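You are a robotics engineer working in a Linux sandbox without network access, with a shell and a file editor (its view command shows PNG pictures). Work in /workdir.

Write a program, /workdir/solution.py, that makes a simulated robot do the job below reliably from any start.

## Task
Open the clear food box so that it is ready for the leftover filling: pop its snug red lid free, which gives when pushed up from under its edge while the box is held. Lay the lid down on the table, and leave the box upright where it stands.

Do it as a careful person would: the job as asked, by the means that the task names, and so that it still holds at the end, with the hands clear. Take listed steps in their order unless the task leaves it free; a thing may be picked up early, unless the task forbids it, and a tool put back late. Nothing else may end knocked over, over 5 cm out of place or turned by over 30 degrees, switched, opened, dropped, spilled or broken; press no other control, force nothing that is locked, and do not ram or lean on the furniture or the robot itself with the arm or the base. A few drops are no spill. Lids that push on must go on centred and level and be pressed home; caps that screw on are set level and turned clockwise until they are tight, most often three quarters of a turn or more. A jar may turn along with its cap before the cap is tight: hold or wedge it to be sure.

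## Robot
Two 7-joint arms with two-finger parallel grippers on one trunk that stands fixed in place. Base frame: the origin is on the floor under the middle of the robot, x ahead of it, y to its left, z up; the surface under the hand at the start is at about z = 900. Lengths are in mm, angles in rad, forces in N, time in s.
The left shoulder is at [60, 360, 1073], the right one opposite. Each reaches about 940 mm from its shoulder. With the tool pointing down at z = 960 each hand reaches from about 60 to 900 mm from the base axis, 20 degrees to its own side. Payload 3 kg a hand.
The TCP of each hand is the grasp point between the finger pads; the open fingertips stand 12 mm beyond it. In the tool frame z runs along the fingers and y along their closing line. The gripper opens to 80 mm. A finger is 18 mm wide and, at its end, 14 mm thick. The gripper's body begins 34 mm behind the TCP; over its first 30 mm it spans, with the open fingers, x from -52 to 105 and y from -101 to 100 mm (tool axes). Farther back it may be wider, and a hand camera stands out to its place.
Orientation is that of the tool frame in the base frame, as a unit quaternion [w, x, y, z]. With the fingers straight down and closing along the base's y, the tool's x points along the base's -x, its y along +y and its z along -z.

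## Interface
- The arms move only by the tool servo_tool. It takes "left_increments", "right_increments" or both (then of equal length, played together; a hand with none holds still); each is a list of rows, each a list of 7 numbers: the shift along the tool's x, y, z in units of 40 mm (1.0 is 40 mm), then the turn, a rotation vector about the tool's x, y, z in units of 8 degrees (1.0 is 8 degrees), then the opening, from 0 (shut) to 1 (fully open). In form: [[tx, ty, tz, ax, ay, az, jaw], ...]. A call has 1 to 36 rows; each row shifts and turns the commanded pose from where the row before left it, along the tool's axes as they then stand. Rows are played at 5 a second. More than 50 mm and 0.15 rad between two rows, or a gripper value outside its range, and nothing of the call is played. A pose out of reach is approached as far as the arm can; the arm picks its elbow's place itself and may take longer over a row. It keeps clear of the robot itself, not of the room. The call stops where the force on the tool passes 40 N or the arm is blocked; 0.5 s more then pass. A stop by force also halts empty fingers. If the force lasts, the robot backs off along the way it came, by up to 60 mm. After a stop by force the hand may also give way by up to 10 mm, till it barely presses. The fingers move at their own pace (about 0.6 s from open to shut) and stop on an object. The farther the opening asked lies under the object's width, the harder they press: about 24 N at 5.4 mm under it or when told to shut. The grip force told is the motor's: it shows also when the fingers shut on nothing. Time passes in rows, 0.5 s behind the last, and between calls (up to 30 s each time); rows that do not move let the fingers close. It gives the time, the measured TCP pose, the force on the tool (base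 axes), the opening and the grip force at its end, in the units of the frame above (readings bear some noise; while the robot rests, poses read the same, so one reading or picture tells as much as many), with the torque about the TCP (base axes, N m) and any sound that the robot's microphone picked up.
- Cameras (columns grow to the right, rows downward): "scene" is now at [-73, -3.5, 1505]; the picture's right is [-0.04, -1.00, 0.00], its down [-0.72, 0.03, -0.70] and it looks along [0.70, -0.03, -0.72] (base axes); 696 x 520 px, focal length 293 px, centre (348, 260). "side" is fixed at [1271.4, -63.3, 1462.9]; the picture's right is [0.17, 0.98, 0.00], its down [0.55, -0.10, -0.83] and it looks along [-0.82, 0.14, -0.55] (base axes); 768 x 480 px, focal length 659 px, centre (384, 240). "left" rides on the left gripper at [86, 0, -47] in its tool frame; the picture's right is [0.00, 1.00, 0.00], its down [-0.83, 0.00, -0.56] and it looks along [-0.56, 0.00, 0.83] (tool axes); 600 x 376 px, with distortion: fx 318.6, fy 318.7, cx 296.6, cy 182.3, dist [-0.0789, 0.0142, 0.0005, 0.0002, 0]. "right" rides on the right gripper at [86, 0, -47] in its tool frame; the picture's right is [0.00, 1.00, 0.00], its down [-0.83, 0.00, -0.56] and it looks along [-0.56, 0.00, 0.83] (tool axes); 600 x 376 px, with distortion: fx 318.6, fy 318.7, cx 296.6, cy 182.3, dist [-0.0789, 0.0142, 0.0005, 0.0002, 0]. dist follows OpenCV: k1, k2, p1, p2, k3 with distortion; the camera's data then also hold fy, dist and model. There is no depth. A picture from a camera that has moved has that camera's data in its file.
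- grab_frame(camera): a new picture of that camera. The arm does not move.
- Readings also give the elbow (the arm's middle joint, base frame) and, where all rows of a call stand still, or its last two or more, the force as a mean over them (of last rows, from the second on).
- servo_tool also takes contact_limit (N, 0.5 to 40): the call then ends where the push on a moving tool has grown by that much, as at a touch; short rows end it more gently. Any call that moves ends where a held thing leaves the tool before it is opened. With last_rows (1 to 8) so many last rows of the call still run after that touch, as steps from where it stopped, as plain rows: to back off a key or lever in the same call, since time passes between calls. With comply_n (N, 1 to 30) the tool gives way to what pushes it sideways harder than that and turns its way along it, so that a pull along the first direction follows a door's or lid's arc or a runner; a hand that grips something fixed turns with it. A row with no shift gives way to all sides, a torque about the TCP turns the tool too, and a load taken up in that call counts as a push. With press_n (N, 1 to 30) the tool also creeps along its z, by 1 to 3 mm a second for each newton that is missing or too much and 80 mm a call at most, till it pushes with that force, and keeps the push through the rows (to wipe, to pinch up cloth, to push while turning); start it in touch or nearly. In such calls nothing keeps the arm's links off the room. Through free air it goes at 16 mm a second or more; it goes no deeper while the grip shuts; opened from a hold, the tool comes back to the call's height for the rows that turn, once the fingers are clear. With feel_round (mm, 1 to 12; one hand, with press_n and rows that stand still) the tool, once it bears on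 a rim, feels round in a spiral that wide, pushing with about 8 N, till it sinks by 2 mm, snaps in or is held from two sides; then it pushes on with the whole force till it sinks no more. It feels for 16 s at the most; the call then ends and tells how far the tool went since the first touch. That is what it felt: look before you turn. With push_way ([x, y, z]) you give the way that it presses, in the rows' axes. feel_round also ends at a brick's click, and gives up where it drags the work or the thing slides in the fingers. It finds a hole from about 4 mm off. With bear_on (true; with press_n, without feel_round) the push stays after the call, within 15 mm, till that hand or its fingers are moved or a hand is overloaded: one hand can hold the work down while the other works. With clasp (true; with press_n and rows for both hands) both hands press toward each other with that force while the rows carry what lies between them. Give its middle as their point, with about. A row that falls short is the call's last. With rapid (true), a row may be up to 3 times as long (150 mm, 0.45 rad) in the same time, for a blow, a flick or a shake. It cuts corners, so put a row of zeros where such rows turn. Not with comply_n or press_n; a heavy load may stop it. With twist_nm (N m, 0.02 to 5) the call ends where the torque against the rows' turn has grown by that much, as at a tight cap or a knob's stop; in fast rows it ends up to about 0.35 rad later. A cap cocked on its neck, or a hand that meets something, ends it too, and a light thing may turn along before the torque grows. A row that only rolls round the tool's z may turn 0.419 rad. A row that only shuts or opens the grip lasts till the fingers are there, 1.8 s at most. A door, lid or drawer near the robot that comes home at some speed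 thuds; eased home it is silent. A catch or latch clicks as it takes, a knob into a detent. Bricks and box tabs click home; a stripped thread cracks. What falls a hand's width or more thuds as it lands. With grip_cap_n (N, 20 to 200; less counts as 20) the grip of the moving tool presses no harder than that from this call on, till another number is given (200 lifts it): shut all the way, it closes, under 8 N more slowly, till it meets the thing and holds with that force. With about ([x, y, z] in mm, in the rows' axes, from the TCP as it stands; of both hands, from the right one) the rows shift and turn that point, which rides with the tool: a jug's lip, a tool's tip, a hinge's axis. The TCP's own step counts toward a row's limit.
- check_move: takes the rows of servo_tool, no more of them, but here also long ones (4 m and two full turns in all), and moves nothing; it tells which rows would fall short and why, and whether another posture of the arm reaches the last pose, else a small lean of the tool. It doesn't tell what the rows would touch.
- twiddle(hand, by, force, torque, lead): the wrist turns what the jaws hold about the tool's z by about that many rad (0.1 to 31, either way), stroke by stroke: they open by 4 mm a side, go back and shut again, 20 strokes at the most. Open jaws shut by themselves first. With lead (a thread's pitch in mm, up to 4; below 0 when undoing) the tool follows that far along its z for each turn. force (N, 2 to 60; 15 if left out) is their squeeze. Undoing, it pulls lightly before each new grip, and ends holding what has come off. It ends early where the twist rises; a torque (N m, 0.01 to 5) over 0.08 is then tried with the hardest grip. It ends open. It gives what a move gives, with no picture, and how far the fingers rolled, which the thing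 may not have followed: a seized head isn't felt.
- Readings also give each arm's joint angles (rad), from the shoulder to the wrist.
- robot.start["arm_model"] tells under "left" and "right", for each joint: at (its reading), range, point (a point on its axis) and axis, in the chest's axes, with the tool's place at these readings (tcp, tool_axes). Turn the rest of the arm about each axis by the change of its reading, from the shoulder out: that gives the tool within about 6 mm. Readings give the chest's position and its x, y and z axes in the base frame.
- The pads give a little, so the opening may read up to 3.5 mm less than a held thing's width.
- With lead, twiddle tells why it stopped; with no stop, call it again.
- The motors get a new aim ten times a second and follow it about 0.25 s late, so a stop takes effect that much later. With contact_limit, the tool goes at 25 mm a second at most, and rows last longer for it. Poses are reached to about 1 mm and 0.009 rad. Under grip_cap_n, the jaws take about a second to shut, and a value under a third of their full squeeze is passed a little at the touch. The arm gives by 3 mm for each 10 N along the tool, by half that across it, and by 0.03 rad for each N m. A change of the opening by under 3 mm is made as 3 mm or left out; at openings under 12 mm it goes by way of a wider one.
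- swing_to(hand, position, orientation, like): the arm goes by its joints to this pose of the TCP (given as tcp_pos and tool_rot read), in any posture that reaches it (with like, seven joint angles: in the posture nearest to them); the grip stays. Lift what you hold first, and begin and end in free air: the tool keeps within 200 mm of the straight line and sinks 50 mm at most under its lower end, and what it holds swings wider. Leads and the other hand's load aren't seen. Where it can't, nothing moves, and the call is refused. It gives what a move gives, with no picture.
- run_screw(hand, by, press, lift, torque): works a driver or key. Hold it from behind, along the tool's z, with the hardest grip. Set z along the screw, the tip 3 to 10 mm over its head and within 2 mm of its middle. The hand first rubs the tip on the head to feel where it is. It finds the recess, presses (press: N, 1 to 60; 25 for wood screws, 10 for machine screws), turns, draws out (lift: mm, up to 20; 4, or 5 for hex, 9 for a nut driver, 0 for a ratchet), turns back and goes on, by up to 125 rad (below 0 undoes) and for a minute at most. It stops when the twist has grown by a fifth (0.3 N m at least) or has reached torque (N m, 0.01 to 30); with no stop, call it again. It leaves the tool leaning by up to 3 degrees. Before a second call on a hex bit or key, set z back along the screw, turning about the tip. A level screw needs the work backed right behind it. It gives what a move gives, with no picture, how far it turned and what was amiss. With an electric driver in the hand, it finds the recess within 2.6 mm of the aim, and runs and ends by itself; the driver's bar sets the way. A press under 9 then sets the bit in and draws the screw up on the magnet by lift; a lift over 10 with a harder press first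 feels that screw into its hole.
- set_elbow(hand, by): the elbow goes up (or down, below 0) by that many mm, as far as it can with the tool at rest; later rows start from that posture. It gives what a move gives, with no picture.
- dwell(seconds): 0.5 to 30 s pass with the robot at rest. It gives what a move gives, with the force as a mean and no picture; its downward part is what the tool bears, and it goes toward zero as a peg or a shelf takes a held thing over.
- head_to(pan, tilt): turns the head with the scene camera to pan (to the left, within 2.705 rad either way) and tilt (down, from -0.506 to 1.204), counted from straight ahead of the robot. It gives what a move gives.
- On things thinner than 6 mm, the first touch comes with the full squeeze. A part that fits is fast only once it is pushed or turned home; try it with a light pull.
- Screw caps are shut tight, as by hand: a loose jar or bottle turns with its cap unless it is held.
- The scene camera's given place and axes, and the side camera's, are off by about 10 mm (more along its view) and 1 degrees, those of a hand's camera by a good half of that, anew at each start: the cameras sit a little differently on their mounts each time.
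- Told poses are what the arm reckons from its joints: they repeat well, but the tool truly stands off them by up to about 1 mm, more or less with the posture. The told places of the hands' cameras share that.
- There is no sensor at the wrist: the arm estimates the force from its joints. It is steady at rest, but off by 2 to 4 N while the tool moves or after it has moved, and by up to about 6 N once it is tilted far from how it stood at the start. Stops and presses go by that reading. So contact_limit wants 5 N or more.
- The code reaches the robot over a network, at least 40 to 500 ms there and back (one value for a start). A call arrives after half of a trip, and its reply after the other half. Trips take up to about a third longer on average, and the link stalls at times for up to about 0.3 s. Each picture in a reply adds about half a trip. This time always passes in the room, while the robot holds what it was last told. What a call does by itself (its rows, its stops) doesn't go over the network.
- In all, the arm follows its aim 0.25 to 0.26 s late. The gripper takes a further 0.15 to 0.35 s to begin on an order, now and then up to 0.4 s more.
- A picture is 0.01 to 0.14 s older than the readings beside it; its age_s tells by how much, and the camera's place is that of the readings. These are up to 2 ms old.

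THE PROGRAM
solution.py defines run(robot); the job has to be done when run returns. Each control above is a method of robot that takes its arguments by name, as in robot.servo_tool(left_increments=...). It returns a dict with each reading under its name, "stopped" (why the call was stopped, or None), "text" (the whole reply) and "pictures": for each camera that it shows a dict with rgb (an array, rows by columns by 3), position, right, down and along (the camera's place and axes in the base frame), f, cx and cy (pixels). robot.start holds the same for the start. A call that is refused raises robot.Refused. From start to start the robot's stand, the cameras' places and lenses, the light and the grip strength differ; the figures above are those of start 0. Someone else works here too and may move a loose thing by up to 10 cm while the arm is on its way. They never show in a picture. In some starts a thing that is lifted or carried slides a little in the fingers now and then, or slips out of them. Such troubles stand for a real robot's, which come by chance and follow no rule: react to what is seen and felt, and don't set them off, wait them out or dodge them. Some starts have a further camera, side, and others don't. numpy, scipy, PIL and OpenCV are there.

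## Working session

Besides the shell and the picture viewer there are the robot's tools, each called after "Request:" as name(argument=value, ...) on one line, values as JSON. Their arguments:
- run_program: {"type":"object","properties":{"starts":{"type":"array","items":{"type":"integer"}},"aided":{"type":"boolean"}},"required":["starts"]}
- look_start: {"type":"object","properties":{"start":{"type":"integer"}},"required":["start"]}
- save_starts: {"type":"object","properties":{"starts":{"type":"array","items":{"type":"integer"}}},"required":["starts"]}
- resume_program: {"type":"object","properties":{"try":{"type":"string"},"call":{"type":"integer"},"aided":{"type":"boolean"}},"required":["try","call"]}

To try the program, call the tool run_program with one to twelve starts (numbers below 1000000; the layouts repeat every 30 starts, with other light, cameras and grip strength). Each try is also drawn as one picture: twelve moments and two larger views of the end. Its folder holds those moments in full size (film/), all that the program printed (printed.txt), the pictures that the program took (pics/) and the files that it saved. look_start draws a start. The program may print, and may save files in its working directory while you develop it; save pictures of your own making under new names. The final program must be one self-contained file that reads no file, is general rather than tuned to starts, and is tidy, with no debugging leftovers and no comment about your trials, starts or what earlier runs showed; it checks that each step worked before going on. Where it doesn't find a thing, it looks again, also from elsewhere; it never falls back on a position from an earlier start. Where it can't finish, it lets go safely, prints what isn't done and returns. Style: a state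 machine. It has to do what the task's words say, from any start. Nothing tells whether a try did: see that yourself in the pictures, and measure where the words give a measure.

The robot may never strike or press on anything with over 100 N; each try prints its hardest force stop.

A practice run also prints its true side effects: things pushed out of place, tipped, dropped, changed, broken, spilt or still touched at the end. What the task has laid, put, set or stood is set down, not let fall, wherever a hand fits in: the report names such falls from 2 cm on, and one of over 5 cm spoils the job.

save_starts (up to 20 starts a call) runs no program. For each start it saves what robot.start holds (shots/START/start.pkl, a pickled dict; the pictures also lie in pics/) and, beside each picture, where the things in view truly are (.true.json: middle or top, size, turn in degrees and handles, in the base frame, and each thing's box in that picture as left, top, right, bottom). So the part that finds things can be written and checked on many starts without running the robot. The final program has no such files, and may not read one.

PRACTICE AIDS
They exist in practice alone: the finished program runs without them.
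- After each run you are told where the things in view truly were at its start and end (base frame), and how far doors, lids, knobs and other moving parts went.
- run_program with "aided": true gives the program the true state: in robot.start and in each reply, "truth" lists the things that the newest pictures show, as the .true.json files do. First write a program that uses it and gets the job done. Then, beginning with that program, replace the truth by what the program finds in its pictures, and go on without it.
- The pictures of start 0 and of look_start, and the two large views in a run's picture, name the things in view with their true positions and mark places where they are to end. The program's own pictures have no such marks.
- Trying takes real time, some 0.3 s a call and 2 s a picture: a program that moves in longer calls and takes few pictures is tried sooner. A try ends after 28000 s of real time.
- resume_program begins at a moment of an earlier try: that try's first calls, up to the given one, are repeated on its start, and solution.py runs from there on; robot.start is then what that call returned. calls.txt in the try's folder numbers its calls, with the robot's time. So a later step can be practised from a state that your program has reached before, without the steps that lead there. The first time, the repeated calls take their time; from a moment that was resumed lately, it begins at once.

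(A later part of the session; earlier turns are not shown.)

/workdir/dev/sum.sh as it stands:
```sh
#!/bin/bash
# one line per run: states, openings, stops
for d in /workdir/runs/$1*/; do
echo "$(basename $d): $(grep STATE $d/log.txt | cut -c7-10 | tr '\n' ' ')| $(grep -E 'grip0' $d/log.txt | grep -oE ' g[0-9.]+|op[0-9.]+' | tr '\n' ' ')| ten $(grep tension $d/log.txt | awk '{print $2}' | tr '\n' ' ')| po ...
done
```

Request:
run_program(starts=[100,101,102,103,104,105,106,107,108,109,110,111], aided=true)

```text
start 100: the program ran to its end; ended at 85 s after 58 calls; force stops 0; side effects: none; picture: runs/015_start100/film.png
truly, at the start (base frame, mm): food box middle [830.0, 0.0, 930.0], turned -90.0 degrees; lid middle [830.0, 0.0, 959.0], turned -90.0 degrees
truly, at the end (base frame, mm): food box middle [830.0, 0.0, 930.0], turned -90.0 degrees; lid middle [717.0, 73.0, 913.0], turned -91.0 degrees; right table drawer middle [879.0, -300.0, 778.0], slid to 0.0 (shut 0.0, open 360.0); stained baking tray middle [1139.0, -360.0, 912.0], turned -89.0 degrees; glass mixing bowl middle [1152.0, 2.0, 951.0], turned -90.0 degrees; pumpkin filling middle [1148.0, 1.0, 932.0]; left table drawer middle [879.0, 300.0, 778.0], slid to 0.0 (shut 0.0, open 360.0); burnt pumpkin scrap middle [1232.0, -226.0, 904.0], turned -90.0 degrees
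truly, parts that move: right table drawer slides from 0 (shut) to 360 (open) mm: 0 at the start, 0 to 0 on the way, 0 at the end; left table drawer slides from 0 (shut) to 360 (open) mm: 0 at the start, 0 to 0 on the way, 0 at the end
Done: the box stands open in its place and its lid lies on the table.

start 101: the program ran to its end; ended at 64 s after 57 calls; force stops 0; side effects: none; picture: runs/015_start101/film.png
truly, at the start (base frame, mm): food box middle [780.0, 0.0, 930.0], turned -90.0 degrees; lid middle [780.0, 0.0, 959.0], turned -90.0 degrees
truly, at the end (base frame, mm): food box middle [780.0, 0.0, 930.0], turned -90.0 degrees; lid middle [662.0, 69.0, 913.0], turned -91.0 degrees; right table drawer middle [829.0, -300.0, 778.0], slid to 0.0 (shut 0.0, open 360.0); stained baking tray middle [1089.0, -360.0, 912.0], turned -89.0 degrees; glass mixing bowl middle [1102.0, 2.0, 951.0], turned -90.0 degrees; pumpkin filling middle [1098.0, 1.0, 932.0]; left table drawer middle [829.0, 300.0, 778.0], slid to 0.0 (shut 0.0, open 360.0); burnt pumpkin scrap middle [1182.0, -226.0, 904.0], turned -90.0 degrees
truly, parts that move: right table drawer slides from 0 (shut) to 360 (open) mm: 0 at the start, 0 to 0 on the way, 0 at the end; left table drawer slides from 0 (shut) to 360 (open) mm: 0 at the start, 0 to 0 on the way, 0 at the end
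Done: the box stands open in its place and its lid lies on the table.

start 102: the program ran to its end; ended at 73 s after 58 calls; force stops 0; side effects: none; picture: runs/015_start102/film.png
truly, at the start (base frame, mm): food box middle [780.0, 50.0, 930.0], turned -90.0 degrees; lid middle [780.0, 50.0, 959.0], turned -90.0 degrees
truly, at the end (base frame, mm): food box middle [780.0, 50.0, 930.0], turned -90.0 degrees; lid middle [665.0, 90.0, 913.0], turned -90.0 degrees; right table drawer middle [829.0, -250.0, 778.0], slid to 0.0 (shut 0.0, open 360.0); stained baking tray middle [1089.0, -310.0, 912.0], turned -89.0 degrees; glass mixing bowl middle [1103.0, 52.0, 951.0], turned -90.0 degrees; pumpkin filling middle [1098.0, 51.0, 932.0]; left table drawer middle [829.0, 350.0, 778.0], slid to 0.0 (shut 0.0, open 360.0); burnt pumpkin scrap middle [1182.0, -176.0, 904.0], turned -90.0 degrees
truly, parts that move: right table drawer slides from 0 (shut) to 360 (open) mm: 0 at the start, 0 to 0 on the way, 0 at the end; left table drawer slides from 0 (shut) to 360 (open) mm: 0 at the start, 0 to 0 on the way, 0 at the end
Done: the box stands open in its place and its lid lies on the table.

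start 103: the program ran to its end; ended at 86 s after 58 calls; force stops 0; side effects: none; picture: runs/015_start103/film.png
truly, at the start (base frame, mm): food box middle [830.0, 0.0, 930.0], turned -90.0 degrees; lid middle [830.0, 0.0, 959.0], turned -90.0 degrees
truly, at the end (base frame, mm): food box middle [830.0, 0.0, 930.0], turned -90.0 degrees; lid middle [713.0, 40.0, 913.0], turned -90.0 degrees; right table drawer middle [879.0, -300.0, 778.0], slid to 0.0 (shut 0.0, open 360.0); stained baking tray middle [1139.0, -360.0, 912.0], turned -89.0 degrees; glass mixing bowl middle [1152.0, 2.0, 951.0], turned -90.0 degrees; pumpkin filling middle [1148.0, 1.0, 932.0]; left table drawer middle [879.0, 300.0, 778.0], slid to 0.0 (shut 0.0, open 360.0); burnt pumpkin scrap middle [1232.0, -226.0, 904.0], turned -90.0 degrees
truly, parts that move: right table drawer slides from 0 (shut) to 360 (open) mm: 0 at the start, 0 to 0 on the way, 0 at the end; left table drawer slides from 0 (shut) to 360 (open) mm: 0 at the start, 0 to 0 on the way, 0 at the end
Done: the box stands open in its place and its lid lies on the table.

start 104: the program ran to its end; ended at 78 s after 60 calls; force stops 0; side effects: none; picture: runs/015_start104/film.png
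truly, at the start (base frame, mm): food box middle [780.0, 0.0, 930.0], turned -90.0 degrees; lid middle [780.0, 0.0, 959.0], turned -90.0 degrees
truly, at the end (base frame, mm): food box middle [779.0, 0.0, 930.0], turned -90.0 degrees; lid middle [665.0, 161.0, 913.0], turned -90.0 degrees; right table drawer middle [829.0, -300.0, 778.0], slid to 0.0 (shut 0.0, open 360.0); stained baking tray middle [1089.0, -360.0, 912.0], turned -89.0 degrees; glass mixing bowl middle [1102.0, 2.0, 951.0], turned -90.0 degrees; pumpkin filling middle [1098.0, 1.0, 932.0]; left table drawer middle [829.0, 300.0, 778.0], slid to 0.0 (shut 0.0, open 360.0); burnt pumpkin scrap middle [1182.0, -226.0, 904.0], turned -90.0 degrees
truly, parts that move: right table drawer slides from 0 (shut) to 360 (open) mm: 0 at the start, 0 to 0 on the way, 0 at the end; left table drawer slides from 0 (shut) to 360 (open) mm: 0 at the start, 0 to 0 on the way, 0 at the end
Done: the box stands open in its place and its lid lies on the table.

start 105: the program ran to its end; ended at 81 s after 57 calls; force stops 0; side effects: none; picture: runs/015_start105/film.png
truly, at the start (base frame, mm): food box middle [780.0, 50.0, 930.0], turned -90.0 degrees; lid middle [780.0, 50.0, 959.0], turned -90.0 degrees
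truly, at the end (base frame, mm): food box middle [781.0, 51.0, 930.0], turned -90.0 degrees; lid middle [664.0, 102.0, 913.0], turned -90.0 degrees; right table drawer middle [829.0, -250.0, 778.0], slid to 0.0 (shut 0.0, open 360.0); stained baking tray middle [1089.0, -310.0, 912.0], turned -89.0 degrees; glass mixing bowl middle [1103.0, 52.0, 951.0], turned -90.0 degrees; pumpkin filling middle [1098.0, 51.0, 932.0]; left table drawer middle [829.0, 350.0, 778.0], slid to 0.0 (shut 0.0, open 360.0); burnt pumpkin scrap middle [1182.0, -176.0, 904.0], turned -90.0 degrees
truly, parts that move: right table drawer slides from 0 (shut) to 360 (open) mm: 0 at the start, 0 to 0 on the way, 0 at the end; left table drawer slides from 0 (shut) to 360 (open) mm: 0 at the start, 0 to 0 on the way, 0 at the end
Done: the box stands open in its place and its lid lies on the table.

start 106: the program ran to its end; ended at 66 s after 56 calls; force stops 0; side effects: none; picture: runs/015_start106/film.png
truly, at the start (base frame, mm): food box middle [830.0, 0.0, 930.0], turned -90.0 degrees; lid middle [830.0, 0.0, 959.0], turned -90.0 degrees
truly, at the end (base frame, mm): food box middle [829.0, 1.0, 930.0], turned -90.0 degrees; lid middle [715.0, 38.0, 913.0], turned -90.0 degrees; right table drawer middle [879.0, -300.0, 778.0], slid to 0.0 (shut 0.0, open 360.0); stained baking tray middle [1139.0, -360.0, 912.0], turned -89.0 degrees; glass mixing bowl middle [1152.0, 2.0, 951.0], turned -90.0 degrees; pumpkin filling middle [1148.0, 1.0, 932.0]; left table drawer middle [879.0, 300.0, 778.0], slid to 0.0 (shut 0.0, open 360.0); burnt pumpkin scrap middle [1232.0, -226.0, 904.0], turned -90.0 degrees
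truly, parts that move: right table drawer slides from 0 (shut) to 360 (open) mm: 0 at the start, 0 to 0 on the way, 0 at the end; left table drawer slides from 0 (shut) to 360 (open) mm: 0 at the start, 0 to 0 on the way, 0 at the end
Done: the box stands open in its place and its lid lies on the table.

start 107: the program ran to its end; ended at 70 s after 58 calls; force stops 0; side effects: none; picture: runs/015_start107/film.png
truly, at the start (base frame, mm): food box middle [780.0, 0.0, 930.0], turned -90.0 degrees; lid middle [780.0, 0.0, 959.0], turned -90.0 degrees
truly, at the end (base frame, mm): food box middle [780.0, 0.0, 930.0], turned -90.0 degrees; lid middle [663.0, 40.0, 913.0], turned -89.0 degrees; right table drawer middle [829.0, -300.0, 778.0], slid to 0.0 (shut 0.0, open 360.0); stained baking tray middle [1089.0, -360.0, 912.0], turned -89.0 degrees; glass mixing bowl middle [1102.0, 2.0, 951.0], turned -90.0 degrees; pumpkin filling middle [1098.0, 1.0, 932.0]; left table drawer middle [829.0, 300.0, 778.0], slid to 0.0 (shut 0.0, open 360.0); burnt pumpkin scrap middle [1182.0, -226.0, 904.0], turned -90.0 degrees
truly, parts that move: right table drawer slides from 0 (shut) to 360 (open) mm: 0 at the start, 0 to 0 on the way, 0 at the end; left table drawer slides from 0 (shut) to 360 (open) mm: 0 at the start, 0 to 0 on the way, 0 at the end
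Done: the box stands open in its place and its lid lies on the table.

start 108: the program ran to its end; ended at 73 s after 59 calls; force stops 0; side effects: none; picture: runs/015_start108/film.png
truly, at the start (base frame, mm): food box middle [780.0, 50.0, 930.0], turned -90.0 degrees; lid middle [780.0, 50.0, 959.0], turned -90.0 degrees
truly, at the end (base frame, mm): food box middle [780.0, 50.0, 930.0], turned -90.0 degrees; lid middle [666.0, 89.0, 913.0], turned -90.0 degrees; right table drawer middle [829.0, -250.0, 778.0], slid to 0.0 (shut 0.0, open 360.0); stained baking tray middle [1089.0, -310.0, 912.0], turned -89.0 degrees; glass mixing bowl middle [1103.0, 52.0, 951.0], turned -90.0 degrees; pumpkin filling middle [1098.0, 51.0, 932.0]; left table drawer middle [829.0, 350.0, 778.0], slid to 0.0 (shut 0.0, open 360.0); burnt pumpkin scrap middle [1182.0, -176.0, 904.0], turned -90.0 degrees
truly, parts that move: right table drawer slides from 0 (shut) to 360 (open) mm: 0 at the start, 0 to 0 on the way, 0 at the end; left table drawer slides from 0 (shut) to 360 (open) mm: 0 at the start, 0 to 0 on the way, 0 at the end
Done: the box stands open in its place and its lid lies on the table.

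start 109: the program ran to its end; ended at 65 s after 57 calls; force stops 0; side effects: none; picture: runs/015_start109/film.png
truly, at the start (base frame, mm): food box middle [830.0, 0.0, 930.0], turned -90.0 degrees
truly, at the end (base frame, mm): food box middle [830.0, 0.0, 930.0], turned -90.0 degrees; lid middle [716.0, 70.0, 913.0], turned -90.0 degrees; right table drawer middle [879.0, -300.0, 778.0], slid to 0.0 (shut 0.0, open 360.0); stained baking tray middle [1139.0, -360.0, 912.0], turned -89.0 degrees; glass mixing bowl middle [1152.0, 2.0, 951.0], turned -90.0 degrees; pumpkin filling middle [1148.0, 1.0, 932.0]; left table drawer middle [879.0, 300.0, 778.0], slid to 0.0 (shut 0.0, open 360.0); burnt pumpkin scrap middle [1232.0, -226.0, 904.0], turned -90.0 degrees
truly, parts that move: right table drawer slides from 0 (shut) to 360 (open) mm: 0 at the start, 0 to 0 on the way, 0 at the end; left table drawer slides from 0 (shut) to 360 (open) mm: 0 at the start, 0 to 0 on the way, 0 at the end
Done: the box stands open in its place and its lid lies on the table.

start 110: the program ran to its end; ended at 85 s after 59 calls; force stops 0; side effects: none; picture: runs/015_start110/film.png
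truly, at the start (base frame, mm): food box middle [780.0, 0.0, 930.0], turned -90.0 degrees; lid middle [780.0, 0.0, 959.0], turned -90.0 degrees
truly, at the end (base frame, mm): food box middle [781.0, 1.0, 930.0], turned -90.0 degrees; lid middle [665.0, 40.0, 913.0], turned -90.0 degrees; right table drawer middle [829.0, -300.0, 778.0], slid to 0.0 (shut 0.0, open 360.0); stained baking tray middle [1089.0, -360.0, 912.0], turned -89.0 degrees; glass mixing bowl middle [1102.0, 2.0, 951.0], turned -90.0 degrees; pumpkin filling middle [1098.0, 1.0, 932.0]; left table drawer middle [829.0, 300.0, 778.0], slid to 0.0 (shut 0.0, open 360.0); burnt pumpkin scrap middle [1182.0, -226.0, 904.0], turned -90.0 degrees
truly, parts that move: right table drawer slides from 0 (shut) to 360 (open) mm: 0 at the start, 0 to 0 on the way, 0 at the end; left table drawer slides from 0 (shut) to 360 (open) mm: 0 at the start, 0 to 0 on the way, 0 at the end
Done: the box stands open in its place and its lid lies on the table.

start 111: the program ran to its end; ended at 83 s after 57 calls; force stops 0; side effects: none; picture: runs/015_start111/film.png
truly, at the start (base frame, mm): food box middle [830.0, 0.0, 930.0], turned -90.0 degrees; lid middle [830.0, 0.0, 959.0], turned -90.0 degrees
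truly, at the end (base frame, mm): food box middle [830.0, 0.0, 930.0], turned -90.0 degrees; lid middle [716.0, 39.0, 913.0], turned -90.0 degrees; right table drawer middle [879.0, -300.0, 778.0], slid to 0.0 (shut 0.0, open 360.0); stained baking tray middle [1139.0, -360.0, 912.0], turned -89.0 degrees; glass mixing bowl middle [1152.0, 2.0, 951.0], turned -90.0 degrees; pumpkin filling middle [1148.0, 1.0, 932.0]; left table drawer middle [879.0, 300.0, 778.0], slid to 0.0 (shut 0.0, open 360.0); burnt pumpkin scrap middle [1232.0, -226.0, 904.0], turned -90.0 degrees
truly, parts that move: right table drawer slides from 0 (shut) to 360 (open) mm: 0 at the start, 0 to 0 on the way, 0 at the end; left table drawer slides from 0 (shut) to 360 (open) mm: 0 at the start, 0 to 0 on the way, 0 at the end
Done: the box stands open in its place and its lid lies on the table.
```

```bash
cd /workdir; dev/sum.sh 015 | tr -s ' '
```

```text
015_start100: find hold surv pinc pop_ carr lay_ loca chec | g34.9 op77.7 g35.2 op19.1 | ten 0.7 3.9 3.3 | pop 1 FAIL 0 None 0 | spot [-116. 72.] 0.013 | minshare 0.65 | t13.3 END []
015_start101: find hold surv pinc pop_ carr lay_ loca chec | g38.3 op77.3 g38.9 op19.0 | ten -0.6 0.8 0.4 | pop 1 FAIL 0 None 0 | spot [-116. 68.] 0.003 | minshare 0.68 | t11.4 END []
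015_start102: find hold surv pinc pop_ carr lay_ loca chec | g30.0 op77.7 g29.7 op19.4 | ten -3.4 -2.1 -1.7 | pop 1 FAIL 0 None 0 | spot [-116. 40.] 0.008 | minshare 0.58 | t13.9 END []
015_start103: find hold surv pinc pop_ carr lay_ loca chec | g26.8 op77.8 g26.9 op19.2 | ten 0.4 1.0 1.3 | pop 1 FAIL 0 None 0 | spot [-116. 40.] 0.009 | minshare 0.57 | t11.7 END []
015_start104: find hold surv pinc pop_ carr lay_ loca chec | g23.1 op77.8 g23.1 op19.8 | ten -2.1 -0.5 -0.8 | pop 1 FAIL 0 None 0 | spot [-116. 160.] 0.001 | minshare 0.60 | t14.5 END []
015_start105: find hold surv pinc pop_ carr lay_ loca chec | g21.4 op77.8 g21.7 op19.4 | ten -1.0 0.6 0.6 | pop 1 FAIL 0 None 0 | spot [-116. 52.] 0.003 | minshare 0.66 | t14.0 END []
015_start106: find hold surv pinc pop_ carr lay_ loca chec | g26.4 op77.7 g26.2 op19.2 | ten -2.5 -0.9 -0.9 | pop 1 FAIL 0 None 0 | spot [-116. 40.] 0.014 | minshare 0.58 | t16.0 END []
015_start107: find hold surv pinc pop_ carr lay_ loca chec | g36.9 op77.4 g37.5 op19.0 | ten -1.8 -1.1 -1.6 | pop 1 FAIL 0 None 0 | spot [-116. 40.] 0.005 | minshare 0.68 | t12.9 END []
015_start108: find hold surv pinc pop_ carr lay_ loca chec | g40.7 op77.9 g40.8 op19.0 | ten -0.7 0.5 0.4 | pop 1 FAIL 0 None 1 | spot [-116. 40.] 0.006 | minshare 0.68 | t14.5 END []
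015_start109: find hold surv pinc pop_ carr lay_ loca chec | g27.7 op77.6 g27.2 op19.3 | ten -1.9 -0.4 -0.2 | pop 1 FAIL 0 None 1 | spot [-116. 72.] 0.017 | minshare 0.60 | t11.0 END []
015_start110: find hold surv pinc pop_ carr lay_ loca chec | g37.3 op77.5 g37.1 op19.2 | ten 1.9 2.1 1.8 | pop 1 FAIL 0 None 0 | spot [-116. 40.] 0.015 | minshare 0.63 | t14.7 END []
015_start111: find hold surv pinc pop_ carr lay_ loca chec | g29.1 op77.4 g28.7 op20.0 | ten -0.1 0.9 1.6 | pop 1 FAIL 0 None 1 | spot [-116. 40.] 0.013 | minshare 0.63 | t14.3 END []
```

```bash
cd /workdir; cat dev/build.sh; wc -l dev/src/*; cat dev/src/a_vision.py
```

```text
#!/bin/bash
# build.sh dev [hookfile] | final
cd /workdir
if [ "$1" = final ]; then cat dev/src/a_vision.py dev/src/b_control.py | grep -v '# DEV' > solution.py
else cat dev/src/a_vision.py dev/src/b_control.py dev/src/z_dev.py $2 > solution.py; fi
python -c "import solution" && wc -l solution.py
  507 dev/src/a_vision.py
  425 dev/src/b_control.py
   42 dev/src/z_dev.py
  974 total
"""Open the clear food box: one hand holds the box, the other pops the red lid
from under its edge and lays it on a free patch of the table.

Lengths are in mm. Poses are 4 x 4 matrices. The lid's frame lies in the middle
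of its skirt's lower edge: x across the lid, y along it, z up. The box's frame
lies on the table under that of the closed lid.
"""
import cv2
import numpy as np
from scipy.spatial.transform import Rotation

# The things.
ROUGH_TABLE_Z = 900.0
LID_HALF = np.array([48.4, 85.3])
LID_CORNER = 29.8
LID_PROFILE = [(0.0, 0.0), (-0.2, 14.3), (2.0, 16.0), (6.0, 16.6)]  # (inset, height)
LID_TOP = 16.6
LID_SEAT = 51.3  # the closed lid's lower edge over the table
LID_RIM = 11.5
FLAP = [(-24.3, 24.3), (83.6, 85.6), (-9.1, 11.7)]
BOX_HALF = np.array([45.0, 81.0])
BOX_CORNER = 26.0
BOX_TOP = 61.0

# The fingers as their hand's camera sees them, in the tool frame.
PAD_SIDE = 8.9
PAD_THICKNESS = 9.43
PAD_TIP = 9.4

# The robot.
SHOULDER = np.array([60.0, 360.0, 1073.0])
FULL_OPENING = 80.0
FINGERTIP = 12.0
HAND_CLEARANCE = 6.0

# Looking for the box: places of the left hand (the right one opposite) and the head's pan.
LOOKOUTS = [(None, None), ((600, 200, 1230), 0.0), ((540, 430, 1230), 0.5), ((470, 250, 1300), -0.5)]
LOOKOUT_POSTURE = [0.0, -0.1, 0.0, 1.9, 0.0, 1.3, 0.0]

# Holding the box: (distance from its middle, height over the table) of the TCP.
HOLD_STAGES = [(190, 190), (140, 70), (110, 33)]
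HOLD = (63, 33)
HOLD_PITCH = 26
HOLD_POSTURE = [-0.16, 0.89, -0.15, 1.28, -1.13, 1.03, -1.16]
BOX_GRIP = (72.0, 79.3)

# Taking the lid.
SURVEY = (-170, 230, 230)
SURVEY_SHIFTS = [(0, 0, 0), (-30, 50, 50), (30, -40, 60)]
PINCH_STAGES = [(110, 35), (45, 10), (18, 0)]  # (back along the fingers, toward the camera)
PINCH_PITCH = 43
PINCH_POSTURE = [0.36, 0.47, 0.07, 1.79, -1.2, 0.5, 0.0]
PINCH_DEPTH = 3.3  # of the lower fingertip past the lid's edge; more would catch the box too
PINCH_WIDTH = 20.6
PINCH_OPENING = 40.0
PINCH_RANGE = (17.0, 20.3)
RELEASE_OPENING = 32.0
POP_STAGES = [(14, 2), (28, 4)]  # (height, mm a row)


# ------------------------------------------------------------------ geometry

def frame(position=(0, 0, 0), rotation=np.eye(3)):
    pose = np.eye(4)
    pose[:3, :3], pose[:3, 3] = rotation, position
    return pose


def turn(vector):
    return cv2.Rodrigues(np.asarray(vector, float))[0]


def spin(axis, degrees):
    return turn(np.eye(3)['xyz'.index(axis)] * np.radians(degrees))


def nudge(six):
    return frame(six[:3], turn(six[3:]))


def carry(pose, points):
    return np.asarray(points, float) @ pose[:3, :3].T + pose[:3, 3]


def inverse(pose):
    return frame(-pose[:3, :3].T @ pose[:3, 3], pose[:3, :3].T)


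def gap(a, b):
    """Distance (mm) and angle (degrees) between two poses."""
    step = inverse(a) @ b
    return np.linalg.norm(step[:3, 3]), np.degrees(Rotation.from_matrix(step[:3, :3]).magnitude())


def tilt_of(pose):
    return np.degrees(np.arccos(min(1.0, abs(pose[2, 2]))))


def heading_of(pose):
    return np.degrees(np.arctan2(-pose[0, 1], pose[1, 1]))


def aim(heading, pitch, roll):
    """Tool axes: z heads and dips as given; with roll 180 the camera is on top."""
    return spin('z', heading) @ spin('y', 90 + pitch) @ spin('z', roll)


def ring(half, corner, inset, height):
    arc = np.radians(np.linspace(0, 90, 7))
    quarter = half - corner + (corner - inset) * np.c_[np.cos(arc), np.sin(arc)]
    side = np.vstack([quarter, quarter[::-1] * [-1, 1]])
    return np.c_[np.vstack([side, -side]), np.full(4 * len(arc), height)]


def block(xs, ys, zs):
    return np.array([[x, y, z] for x in xs for y in ys for z in zs], float)


LID_PARTS = [np.vstack([ring(LID_HALF, LID_CORNER, *level) for level in LID_PROFILE]),
             block(*FLAP), block(*FLAP) * [1, -1, 1]]
LID_POINTS = np.vstack(LID_PARTS)
HAND_POINTS = np.vstack([block((-18, 18), (-101, 101), (-34,)), block((-52, 105), (-20, 20), (-34,)),
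                         block((-9, 9), (-24, 24), (FINGERTIP,))])


# ------------------------------------------------------------------ pictures

def told_camera(picture):
    return frame(picture['position'], np.c_[picture['right'], picture['down'], picture['along']])


def project(picture, points):
    """Pixels of points given in the camera's frame."""
    depth = np.maximum(points[..., 2], 5.0)
    x, y = points[..., 0] / depth, points[..., 1] / depth
    k1, k2, p1, p2, k3 = picture.get('dist', (0, 0, 0, 0, 0))
    r2 = x * x + y * y
    gain = 1 + r2 * (k1 + r2 * (k2 + r2 * k3))
    u = x * gain + 2 * p1 * x * y + p2 * (r2 + 2 * x * x)
    v = y * gain + 2 * p2 * x * y + p1 * (r2 + 2 * y * y)
    return np.stack([picture['cx'] + picture['f'] * u,
                     picture['cy'] + picture.get('fy', picture['f']) * v], -1)


def onto_level(picture, camera, pixels, height):
    """Where the rays through these pixels meet a level plane (x, y)."""
    matrix = np.array([[picture['f'], 0, picture['cx']],
                       [0, picture.get('fy', picture['f']), picture['cy']], [0, 0, 1.0]])
    flat = cv2.undistortPoints(np.asarray(pixels, float).reshape(-1, 1, 2), matrix,
                               np.array(picture.get('dist', (0, 0, 0, 0, 0)), float))[:, 0]
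    rays = np.c_[flat, np.ones(len(flat))] @ camera[:3, :3].T
    return camera[:2, 3] + rays[:, :2] * ((camera[2, 3] - height) / np.maximum(-rays[:, 2:], 1e-3))


def inside(picture, pixels, margin=5):
    height, width = picture['rgb'].shape[:2]
    return (pixels >= margin).all(-1) & (pixels <= [width - 1 - margin, height - 1 - margin]).all(-1)


def sample(image, pixels):
    pixels = pixels.astype(np.float32)
    return cv2.remap(image, pixels[..., 0], pixels[..., 1], cv2.INTER_LINEAR,
                     borderMode=cv2.BORDER_REPLICATE)


def redness(rgb):
    """Near 0 for wood, grey and white under warm or cool light; over 0.5 for the lid."""
    return (rgb[..., 0] - 2 * rgb[..., 1] + rgb[..., 2]) / (rgb[..., 0] + 20)


def red_patches(picture):
    """Convex outlines of the patches that have a deep red core, the largest first."""
    red = cv2.GaussianBlur(redness(picture['rgb'].astype(np.float32)), (0, 0), 0.8)
    red -= np.median(red)
    mask = cv2.morphologyEx((red > 0.18).astype(np.uint8), cv2.MORPH_CLOSE, np.ones((9, 9), np.uint8))
    _, labels, stats, _ = cv2.connectedComponentsWithStats(mask)
    outlines = []
    for label in 1 + np.argsort(-stats[1:, cv2.CC_STAT_AREA])[:12]:
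        patch = labels == label
        if patch.sum() >= 25 and np.percentile(red[patch], 95) > 0.33:
            outlines.append(cv2.convexHull(cv2.findNonZero(patch.astype(np.uint8)))[:, 0])
    return outlines


def lying_lid(picture, camera, outline, height):
    """A level lid with its lower edge at this height under an outline, and its misfit in size."""
    ground = onto_level(picture, camera, outline, height + LID_TOP / 2).astype(np.float32)
    middle, size, angle = cv2.minAreaRect(ground)
    heading = (angle + (90 if size[0] > size[1] else 0) + 90) % 180 - 90
    misfit = np.abs(np.log((np.sort(size) + 1) / (2 * LID_HALF + [10, 0]))).sum()
    return frame([*middle, height], spin('z', heading)), misfit


def across(image, pixels, normals, reach):
    """The image along each normal, in half pixels, 2 pixels past the reach."""
    offsets = np.arange(-reach - 2, reach + 2.1, 0.5)
    lines = pixels[:, None] + offsets[:, None] * normals[:, None]
    tangents = (normals[:, ::-1] * [1, -1])[:, None]
    return sum(sample(image, lines + k * tangents) for k in (-1.5, 0, 1.5)) / 3


def rise(profiles):
    return profiles[:, 6:-2] - profiles[:, 2:-6]


def peak(scores, reach):
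    """Index, offset in pixels and height of each row's peak; height 0 where it has none."""
    rows = np.arange(len(scores))
    best = np.clip(scores.argmax(1), 1, scores.shape[1] - 2)
    a, b, c = (scores[rows, best + k] for k in (-1, 0, 1))
    real = (b >= a) & (b >= c)
    offsets = 0.5 * best - reach + real * 0.25 * (a - c) / np.minimum(a - 2 * b + c, -1e-6)
    return best, offsets, b * real


def lid_outline(picture, lid_in_camera, spacing=6):
    """Points on the lid's silhouette: in the lid, in the picture, their normals and trust."""
    parts = [carry(lid_in_camera, part) for part in LID_PARTS]
    flats = [(p[:, :2] / np.maximum(p[:, 2:], 5) * picture['f']).astype(np.float32) for p in parts]
    hulls = [cv2.convexHull(flat, returnPoints=False)[:, 0] for flat in flats]
    points, ways = [], []
    for index, (part, flat, hull) in enumerate(zip(parts, flats, hulls)):
        after = np.roll(hull, -1)
        lengths = np.clip(np.linalg.norm(flat[after] - flat[hull], axis=1), 1e-6, 900)
        ends = np.cumsum(lengths)
        stations = np.arange(spacing / 2, ends[-1], spacing)
        edge = np.searchsorted(ends, stations)
        a, b = part[hull[edge]], part[after[edge]]
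        share = (1 - (ends[edge] - stations) / lengths[edge])[:, None]
        za, zb = np.maximum(a[:, 2:], 5), np.maximum(b[:, 2:], 5)
        spots = a + (b - a) * share * za / (share * za + (1 - share) * zb)
        seen = spots[:, :2] / np.maximum(spots[:, 2:], 5) * picture['f']
        free = (np.abs(seen) < 1.4 * picture['f']).all(1)
        for other in range(len(parts)):
            if other != index:
                cover = flats[other][hulls[other]]
                free &= np.array([cv2.pointPolygonTest(cover, (float(x), float(y)), True) < -2
                                  for x, y in seen], bool)
        points.append(spots[free])
        ways.append((b - a)[free])
    points, ways = np.vstack(points), np.vstack(ways)
    pixels = project(picture, points)
    tangents = project(picture, points + 0.01 * ways) - pixels
    normals = tangents[:, ::-1] * [1, -1] / (np.linalg.norm(tangents, axis=1)[:, None] + 1e-12)
    # Where the view grazes the lid's glossy top, glare blurs the silhouette.
    outward = np.cross(ways, points)
    upward = outward @ lid_in_camera[:3, 2] / (np.linalg.norm(outward, axis=1) + 1e-12)
    trust = np.where(upward > 0.55, 0.1, 1.0)
    keep = inside(picture, pixels)
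    return carry(inverse(lid_in_camera), points[keep]), pixels[keep], normals[keep], trust[keep]


def finger_marks(opening):
    """Points on the dark pads' outer and far edges, with the way out of the pad at each."""
    points, ways = [], []
    for side in (-1, 1):
        for z in np.linspace(-7, 6, 12):
            points.append([PAD_SIDE, side * (opening / 2 + PAD_THICKNESS), z])
            ways.append([0, side, 0])
        for y in np.linspace(2.5, 7, 8):
            points.append([PAD_SIDE, side * (opening / 2 + y), PAD_TIP])
            ways.append([0, 0, 1])
    return np.array(points), np.array(ways, float)


def finger_outline(picture, opening, mount):
    points, ways = finger_marks(opening)
    pixels, out, along = (project(picture, carry(inverse(mount), points + shift))
                          for shift in (0, ways, np.cross([1, 0, 0], ways)))
    normals = (along - pixels)[:, ::-1] * [1, -1]
    normals *= (np.sign(((out - pixels) * normals).sum(1)) / np.linalg.norm(normals, axis=1))[:, None]
    return points, pixels, normals


class Edges:
    """Edges found in one picture, each matched to a point of a model."""

    def __init__(self, picture, points, pixels, normals, offsets, found, trust=1.0):
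        self.picture, self.sought = picture, len(points)
        self.points, self.normals = points[found], normals[found]
        self.pixels = (pixels + offsets[:, None] * normals)[found]
        self.trust = (trust * np.ones(len(points)))[found]

    def misses(self, model_in_camera):
        seen = project(self.picture, carry(model_in_camera, self.points))
        return ((seen - self.pixels) * self.normals).sum(1)


class View:
    """A picture of a hand's camera, with the tool's pose and opening."""

    def __init__(self, picture, tool, opening):
        self.picture, self.tool, self.opening = picture, tool, opening
        self.rgb = picture['rgb'].astype(np.float32)
        self.grey = self.rgb.mean(2)

    def finger_edges(self, mount, reach):
        points, pixels, normals = finger_outline(self.picture, self.opening, mount)
        _, offsets, steps = peak(rise(across(self.grey, pixels, normals, reach)), reach)
        return Edges(self.picture, points, pixels, normals, offsets,
                     (steps > 8) & inside(self.picture, pixels))

    def lid_edges(self, lid_in_camera, reach, mask=None):
        """The lid's edges, in the colours or else roughly in a mask."""
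        points, pixels, normals, trust = lid_outline(self.picture, lid_in_camera)
        if not len(points):
            return Edges(self.picture, points, pixels, normals, np.zeros(0), np.zeros(0, bool))
        if mask is not None:
            _, offsets, steps = peak(-rise(across(mask, pixels, normals, reach)), reach)
            return Edges(self.picture, points, pixels, normals, offsets, steps > 0.3)
        colours = across(self.rgb, pixels, normals, reach)
        best, offsets, steps = peak(np.linalg.norm(rise(colours), axis=2), reach)
        red, rows = redness(colours), np.arange(len(points))
        within, without = red[rows, best], red[rows, best + 8]
        found = (steps > 10) & (within - without > 0.08) & (without < 0.3)
        return Edges(self.picture, points, pixels, normals, offsets, found, trust)


def robust_step(misses, guess, spread, tolerance):
    """Gauss-Newton steps that discount misses over the tolerance; the unknowns' prior is 0 +- spread."""
    for _ in range(2):
        now = misses(guess)
        slopes = np.stack([(misses(guess + 1e-3 * step) - now) * 1e3 for step in np.diag(spread)], 1)
        weighted = slopes.T / (1 + (now / tolerance) ** 2) / max(1.0, tolerance) ** 2
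        guess = guess - spread * np.linalg.solve(weighted @ slopes + np.eye(len(guess)),
                                                 weighted @ now + guess / spread)
    return guess


class Eye:
    """A hand's camera. It finds its own place on the hand from the fingers, then measures the lid."""

    MOUNT_SPREAD = np.array([7, 7, 9, 0.01, 0.01, 0.01])
    LEVEL = np.array([50, 50, 50, 0.001, 0.001, 0.5])
    LOOSE = np.array([50, 50, 50, 0.3, 0.3, 0.5])
    SHIFTS = np.stack(np.meshgrid(np.arange(-18, 18.1, 0.9), np.arange(-20, 20.1, 0.9),
                                  np.arange(-27, 27.1, 1.5)), -1).reshape(-1, 3)

    def __init__(self, view):
        self.told = inverse(view.tool) @ told_camera(view.picture)
        self.told[:3, :3] = Rotation.from_matrix(self.told[:3, :3]).as_matrix()
        self.votes = np.zeros(len(self.SHIFTS))
        self.finger_views, self.fingers = [], []
        self.error = np.zeros(6)
        self.lid_views, self.lid = [], None
        self.calibrate(view)

    @property
    def mount(self):
        return self.told @ nudge(self.error)

    def camera(self, view):
        return view.tool @ self.mount

    def calibrate(self, view):
        """Adds a picture of the fingers and finds the mount that suits all such pictures."""
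        self.finger_views.append(view)
        points, _, normals = finger_outline(view.picture, view.opening, self.told)
        points = carry(inverse(self.told), points)
        shade = cv2.GaussianBlur(np.log(view.grey + 10), (0, 0), 1.2)
        votes = []
        for shifts in np.array_split(self.SHIFTS, 6):
            pixels = project(view.picture, points - shifts[:, None])
            steps = sample(shade, pixels + 3 * normals) - sample(shade, pixels - 3 * normals)
            votes.append((np.clip(steps, -0.5, 0.7) * inside(view.picture, pixels)).sum(1))
        self.votes += np.concatenate(votes)
        self.error = np.r_[self.SHIFTS[self.votes.argmax()], 0, 0, 0]
        for reach, tolerance in ((5, 2), (3, 1), (2, 0.6)):
            self.fingers = [v.finger_edges(self.mount, reach) for v in self.finger_views]
            self.error = robust_step(self.finger_misses, self.error, self.MOUNT_SPREAD, tolerance)

    def finger_misses(self, error):
        tool_in_camera = inverse(self.told @ nudge(error))
        return np.concatenate([edges.misses(tool_in_camera) for edges in self.fingers])

    def is_calibrated(self):
        """Whether both edges of both pads have been seen where the mount puts them."""
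        points = np.vstack([edges.points for edges in self.fingers])
        points = points[np.abs(self.finger_misses(self.error)) < 1]
        kinds = 2 * (points[:, 1] > 0) + (points[:, 2] == PAD_TIP)
        return np.bincount(kinds, minlength=4).min() >= 5

    def match(self, view, guess, spread, mask=None):
        """Fits the lid, first to the mask if any. Returns its pose and the share of its edge that agrees."""
        stages = [(8, 3, None), (5, 1.5, None), (3, 0.8, None)]
        if mask is not None:
            stages = [(50, 15, mask), (30, 8, mask), (15, 4, mask), (8, 2, mask)] + stages
        start, change = inverse(self.camera(view)) @ guess, np.zeros(6)
        for reach, tolerance, source in stages:
            edges = view.lid_edges(start @ nudge(change), reach, source)
            if len(edges.points) < 12:
                return guess, 0.0
            change = robust_step(lambda x: edges.misses(start @ nudge(x)), change, spread, tolerance)
        agreeing = (np.abs(edges.misses(start @ nudge(change))) < 1.5).sum()
        return guess @ nudge(change), agreeing / max(edges.sought, 30)

    def starts(self, view, guesses, heights, loose):
        """Poses to start a fit from, each with a mask to draw it near, the likeliest first."""
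        for guess in guesses:
            yield guess, None
        for outline in red_patches(view.picture)[:2]:
            if cv2.contourArea(outline) < 1200:
                return
            mask = cv2.fillConvexPoly(np.zeros(view.grey.shape, np.float32), outline, 1.0)
            mask = cv2.GaussianBlur(mask, (0, 0), 1.0)
            lying = [lying_lid(view.picture, self.camera(view), outline, z)[0] for z in heights]
            leaning = [lid @ frame(rotation=spin(axis, angle)) for lid in lying if loose
                       for axis, angle in (('y', -35), ('y', 35), ('x', -20), ('x', 20))]
            for guess in list(guesses) + lying + leaning:
                yield guess, mask

    def find(self, view, guesses, heights=(), loose=False, least_share=0.4):
        """The lid's pose from guesses, or from red patches taken to lie at these heights; or None."""
        best, best_share = None, least_share
        for guess, mask in self.starts(view, guesses, heights, loose):
            lid, share = self.match(view, guess, self.LOOSE if loose else self.LEVEL, mask)
            if share > best_share:
                best, best_share = lid, share
            if best_share > 0.8:
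                break
        self.share = best_share  # DEV
        return best

    def refine(self, view, lid, loose=False):
        """Fits mount and lid together, with the earlier pictures if the lid has not moved since."""
        if self.lid is None or not np.less(gap(self.lid, lid), (6, 3)).all():
            self.lid_views = []
        views = self.lid_views = [view] + self.lid_views[:3]
        if not loose:
            lid = frame(lid[:3, 3], spin('z', heading_of(lid)))
        spread = np.r_[self.MOUNT_SPREAD, self.LOOSE if loose else self.LEVEL,
                       np.full(3 * (len(views) - 1), 0.4)]

        def lids_in_camera(x):
            slack = np.r_[0, 0, 0, x[12:]].reshape(-1, 3)
            return [inverse(frame(s) @ v.tool @ self.told @ nudge(x[:6])) @ lid @ nudge(x[6:12])
                    for v, s in zip(views, slack)]

        def misses(x):
            return np.concatenate([self.finger_misses(x[:6])]
                                  + [e.misses(pose) * e.trust for e, pose in zip(edges, lids_in_camera(x))])

        unknown = np.r_[self.error, np.zeros(len(spread) - 6)]
        for reach, tolerance in ((6, 2), (4, 1), (3, 0.6), (3, 0.6)):
            edges = [v.lid_edges(pose, reach) for v, pose in zip(views, lids_in_camera(unknown))]
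            unknown = robust_step(misses, unknown, spread, tolerance)
        self.error, self.lid = unknown[:6], lid @ nudge(unknown[6:12])
        return self.lid


def rough_lid(picture):
    """The red patch near the robot that is most like the closed lid in size, as a rough pose; or None."""
    best, best_misfit = None, 0.9
    for outline in red_patches(picture):
        lid, misfit = lying_lid(picture, told_camera(picture), outline, ROUGH_TABLE_Z + LID_SEAT)
        if misfit < best_misfit and 400 < lid[0, 3] < 1050 and abs(lid[1, 3]) < 600:
            best, best_misfit = lid, misfit
    return best


def clutter(picture, camera, cells):
    """For a grid of points on the table: 0 where it shows bare, up to 2 at edges, things and out of view."""
    points = carry(inverse(camera), cells)
    pixels = project(picture, points)
    shown = inside(picture, pixels) & (points[..., 2] > 0.6 * np.linalg.norm(points, axis=2))
    logs = np.log(sample(cv2.GaussianBlur(picture['rgb'].astype(np.float32), (0, 0), 1.5), pixels) + 8)
    shade = logs.mean(2)
    step = np.abs(cv2.GaussianBlur(shade, (0, 0), 0.6) - cv2.GaussianBlur(shade, (0, 0), 2.0))
    tint = np.dstack([logs[..., 0] - logs[..., 2], logs[..., 1] - logs[..., [0, 2]].mean(2)])
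    odd = np.linalg.norm((tint - np.median(tint[shown], 0)) / [0.3, 0.09], axis=2)
    return np.where(shown, np.clip(np.maximum(step / 0.02, odd) - 1, 0, 2), 2).astype(np.float32)


def free_spot(picture, camera, box, side):
    """The nearest bare patch for the lid, away from the holding hand, and its share of clutter."""
    cell = 4
    x, y = np.meshgrid(np.arange(-280, 200, cell), side * np.arange(-100, 440, cell), indexing='ij')
    costs = clutter(picture, camera, carry(box, np.dstack([x, y, 0 * x])))
    footprint = (2 * (LID_HALF + [18, 10]) / cell).astype(int) | 1
    costs = cv2.blur(costs, (int(footprint[1]), int(footprint[0])))
    beside = (x <= -116) | (side * y >= 200)
    allowed = beside & (x >= -160) & (x <= 40) & (side * y >= 40) & (side * y <= 300)
    best = np.where(allowed, costs + np.hypot(x, y) / 3000, np.inf).argmin()
    return box @ frame([x.flat[best], y.flat[best], 0]), costs.flat[best]


def upright_box(picture, camera, box):
    """The pose near the given one at which the rim of an upright open box shows; or None."""
    grey = cv2.GaussianBlur(np.log(picture['rgb'].astype(np.float32) + 10), (0, 0), 0.8)
    corners = ring(BOX_HALF, BOX_CORNER, 0.0, BOX_TOP)
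    ways = np.roll(corners, -1, 0) - corners
    points = np.vstack([a + np.outer(np.arange(0, 1, 5 / np.linalg.norm(way)), way)
                        for a, way in zip(corners, ways)])
    outward = np.roll(points, -1, 0) - np.roll(points, 1, 0)
    outward = np.cross(outward / np.linalg.norm(outward, axis=1)[:, None], [0, 0, 1])
    shifts = np.array([[x, y, 0] for x in np.arange(-45, 46, 1.5) for y in np.arange(-45, 46, 1.5)])
    poses, scores = [], []
    for angle in range(-24, 25, 3):
        pose = box @ frame(rotation=spin('z', angle))
        without, within = (sample(grey, project(picture, carry(inverse(camera) @ pose,
                                                               points + k * outward + shifts[:, None])))
                           for k in (1.0, -1.0))
        score = np.minimum(np.linalg.norm(within - without, axis=2), 0.08).mean(1)
        poses.append(pose @ frame(shifts[score.argmax()]))
        scores.append((score.max(), np.median(score)))
    best, usual = max(scores)
    return poses[scores.index((best, usual))] if best > max(0.055, 1.6 * usual) else None
```

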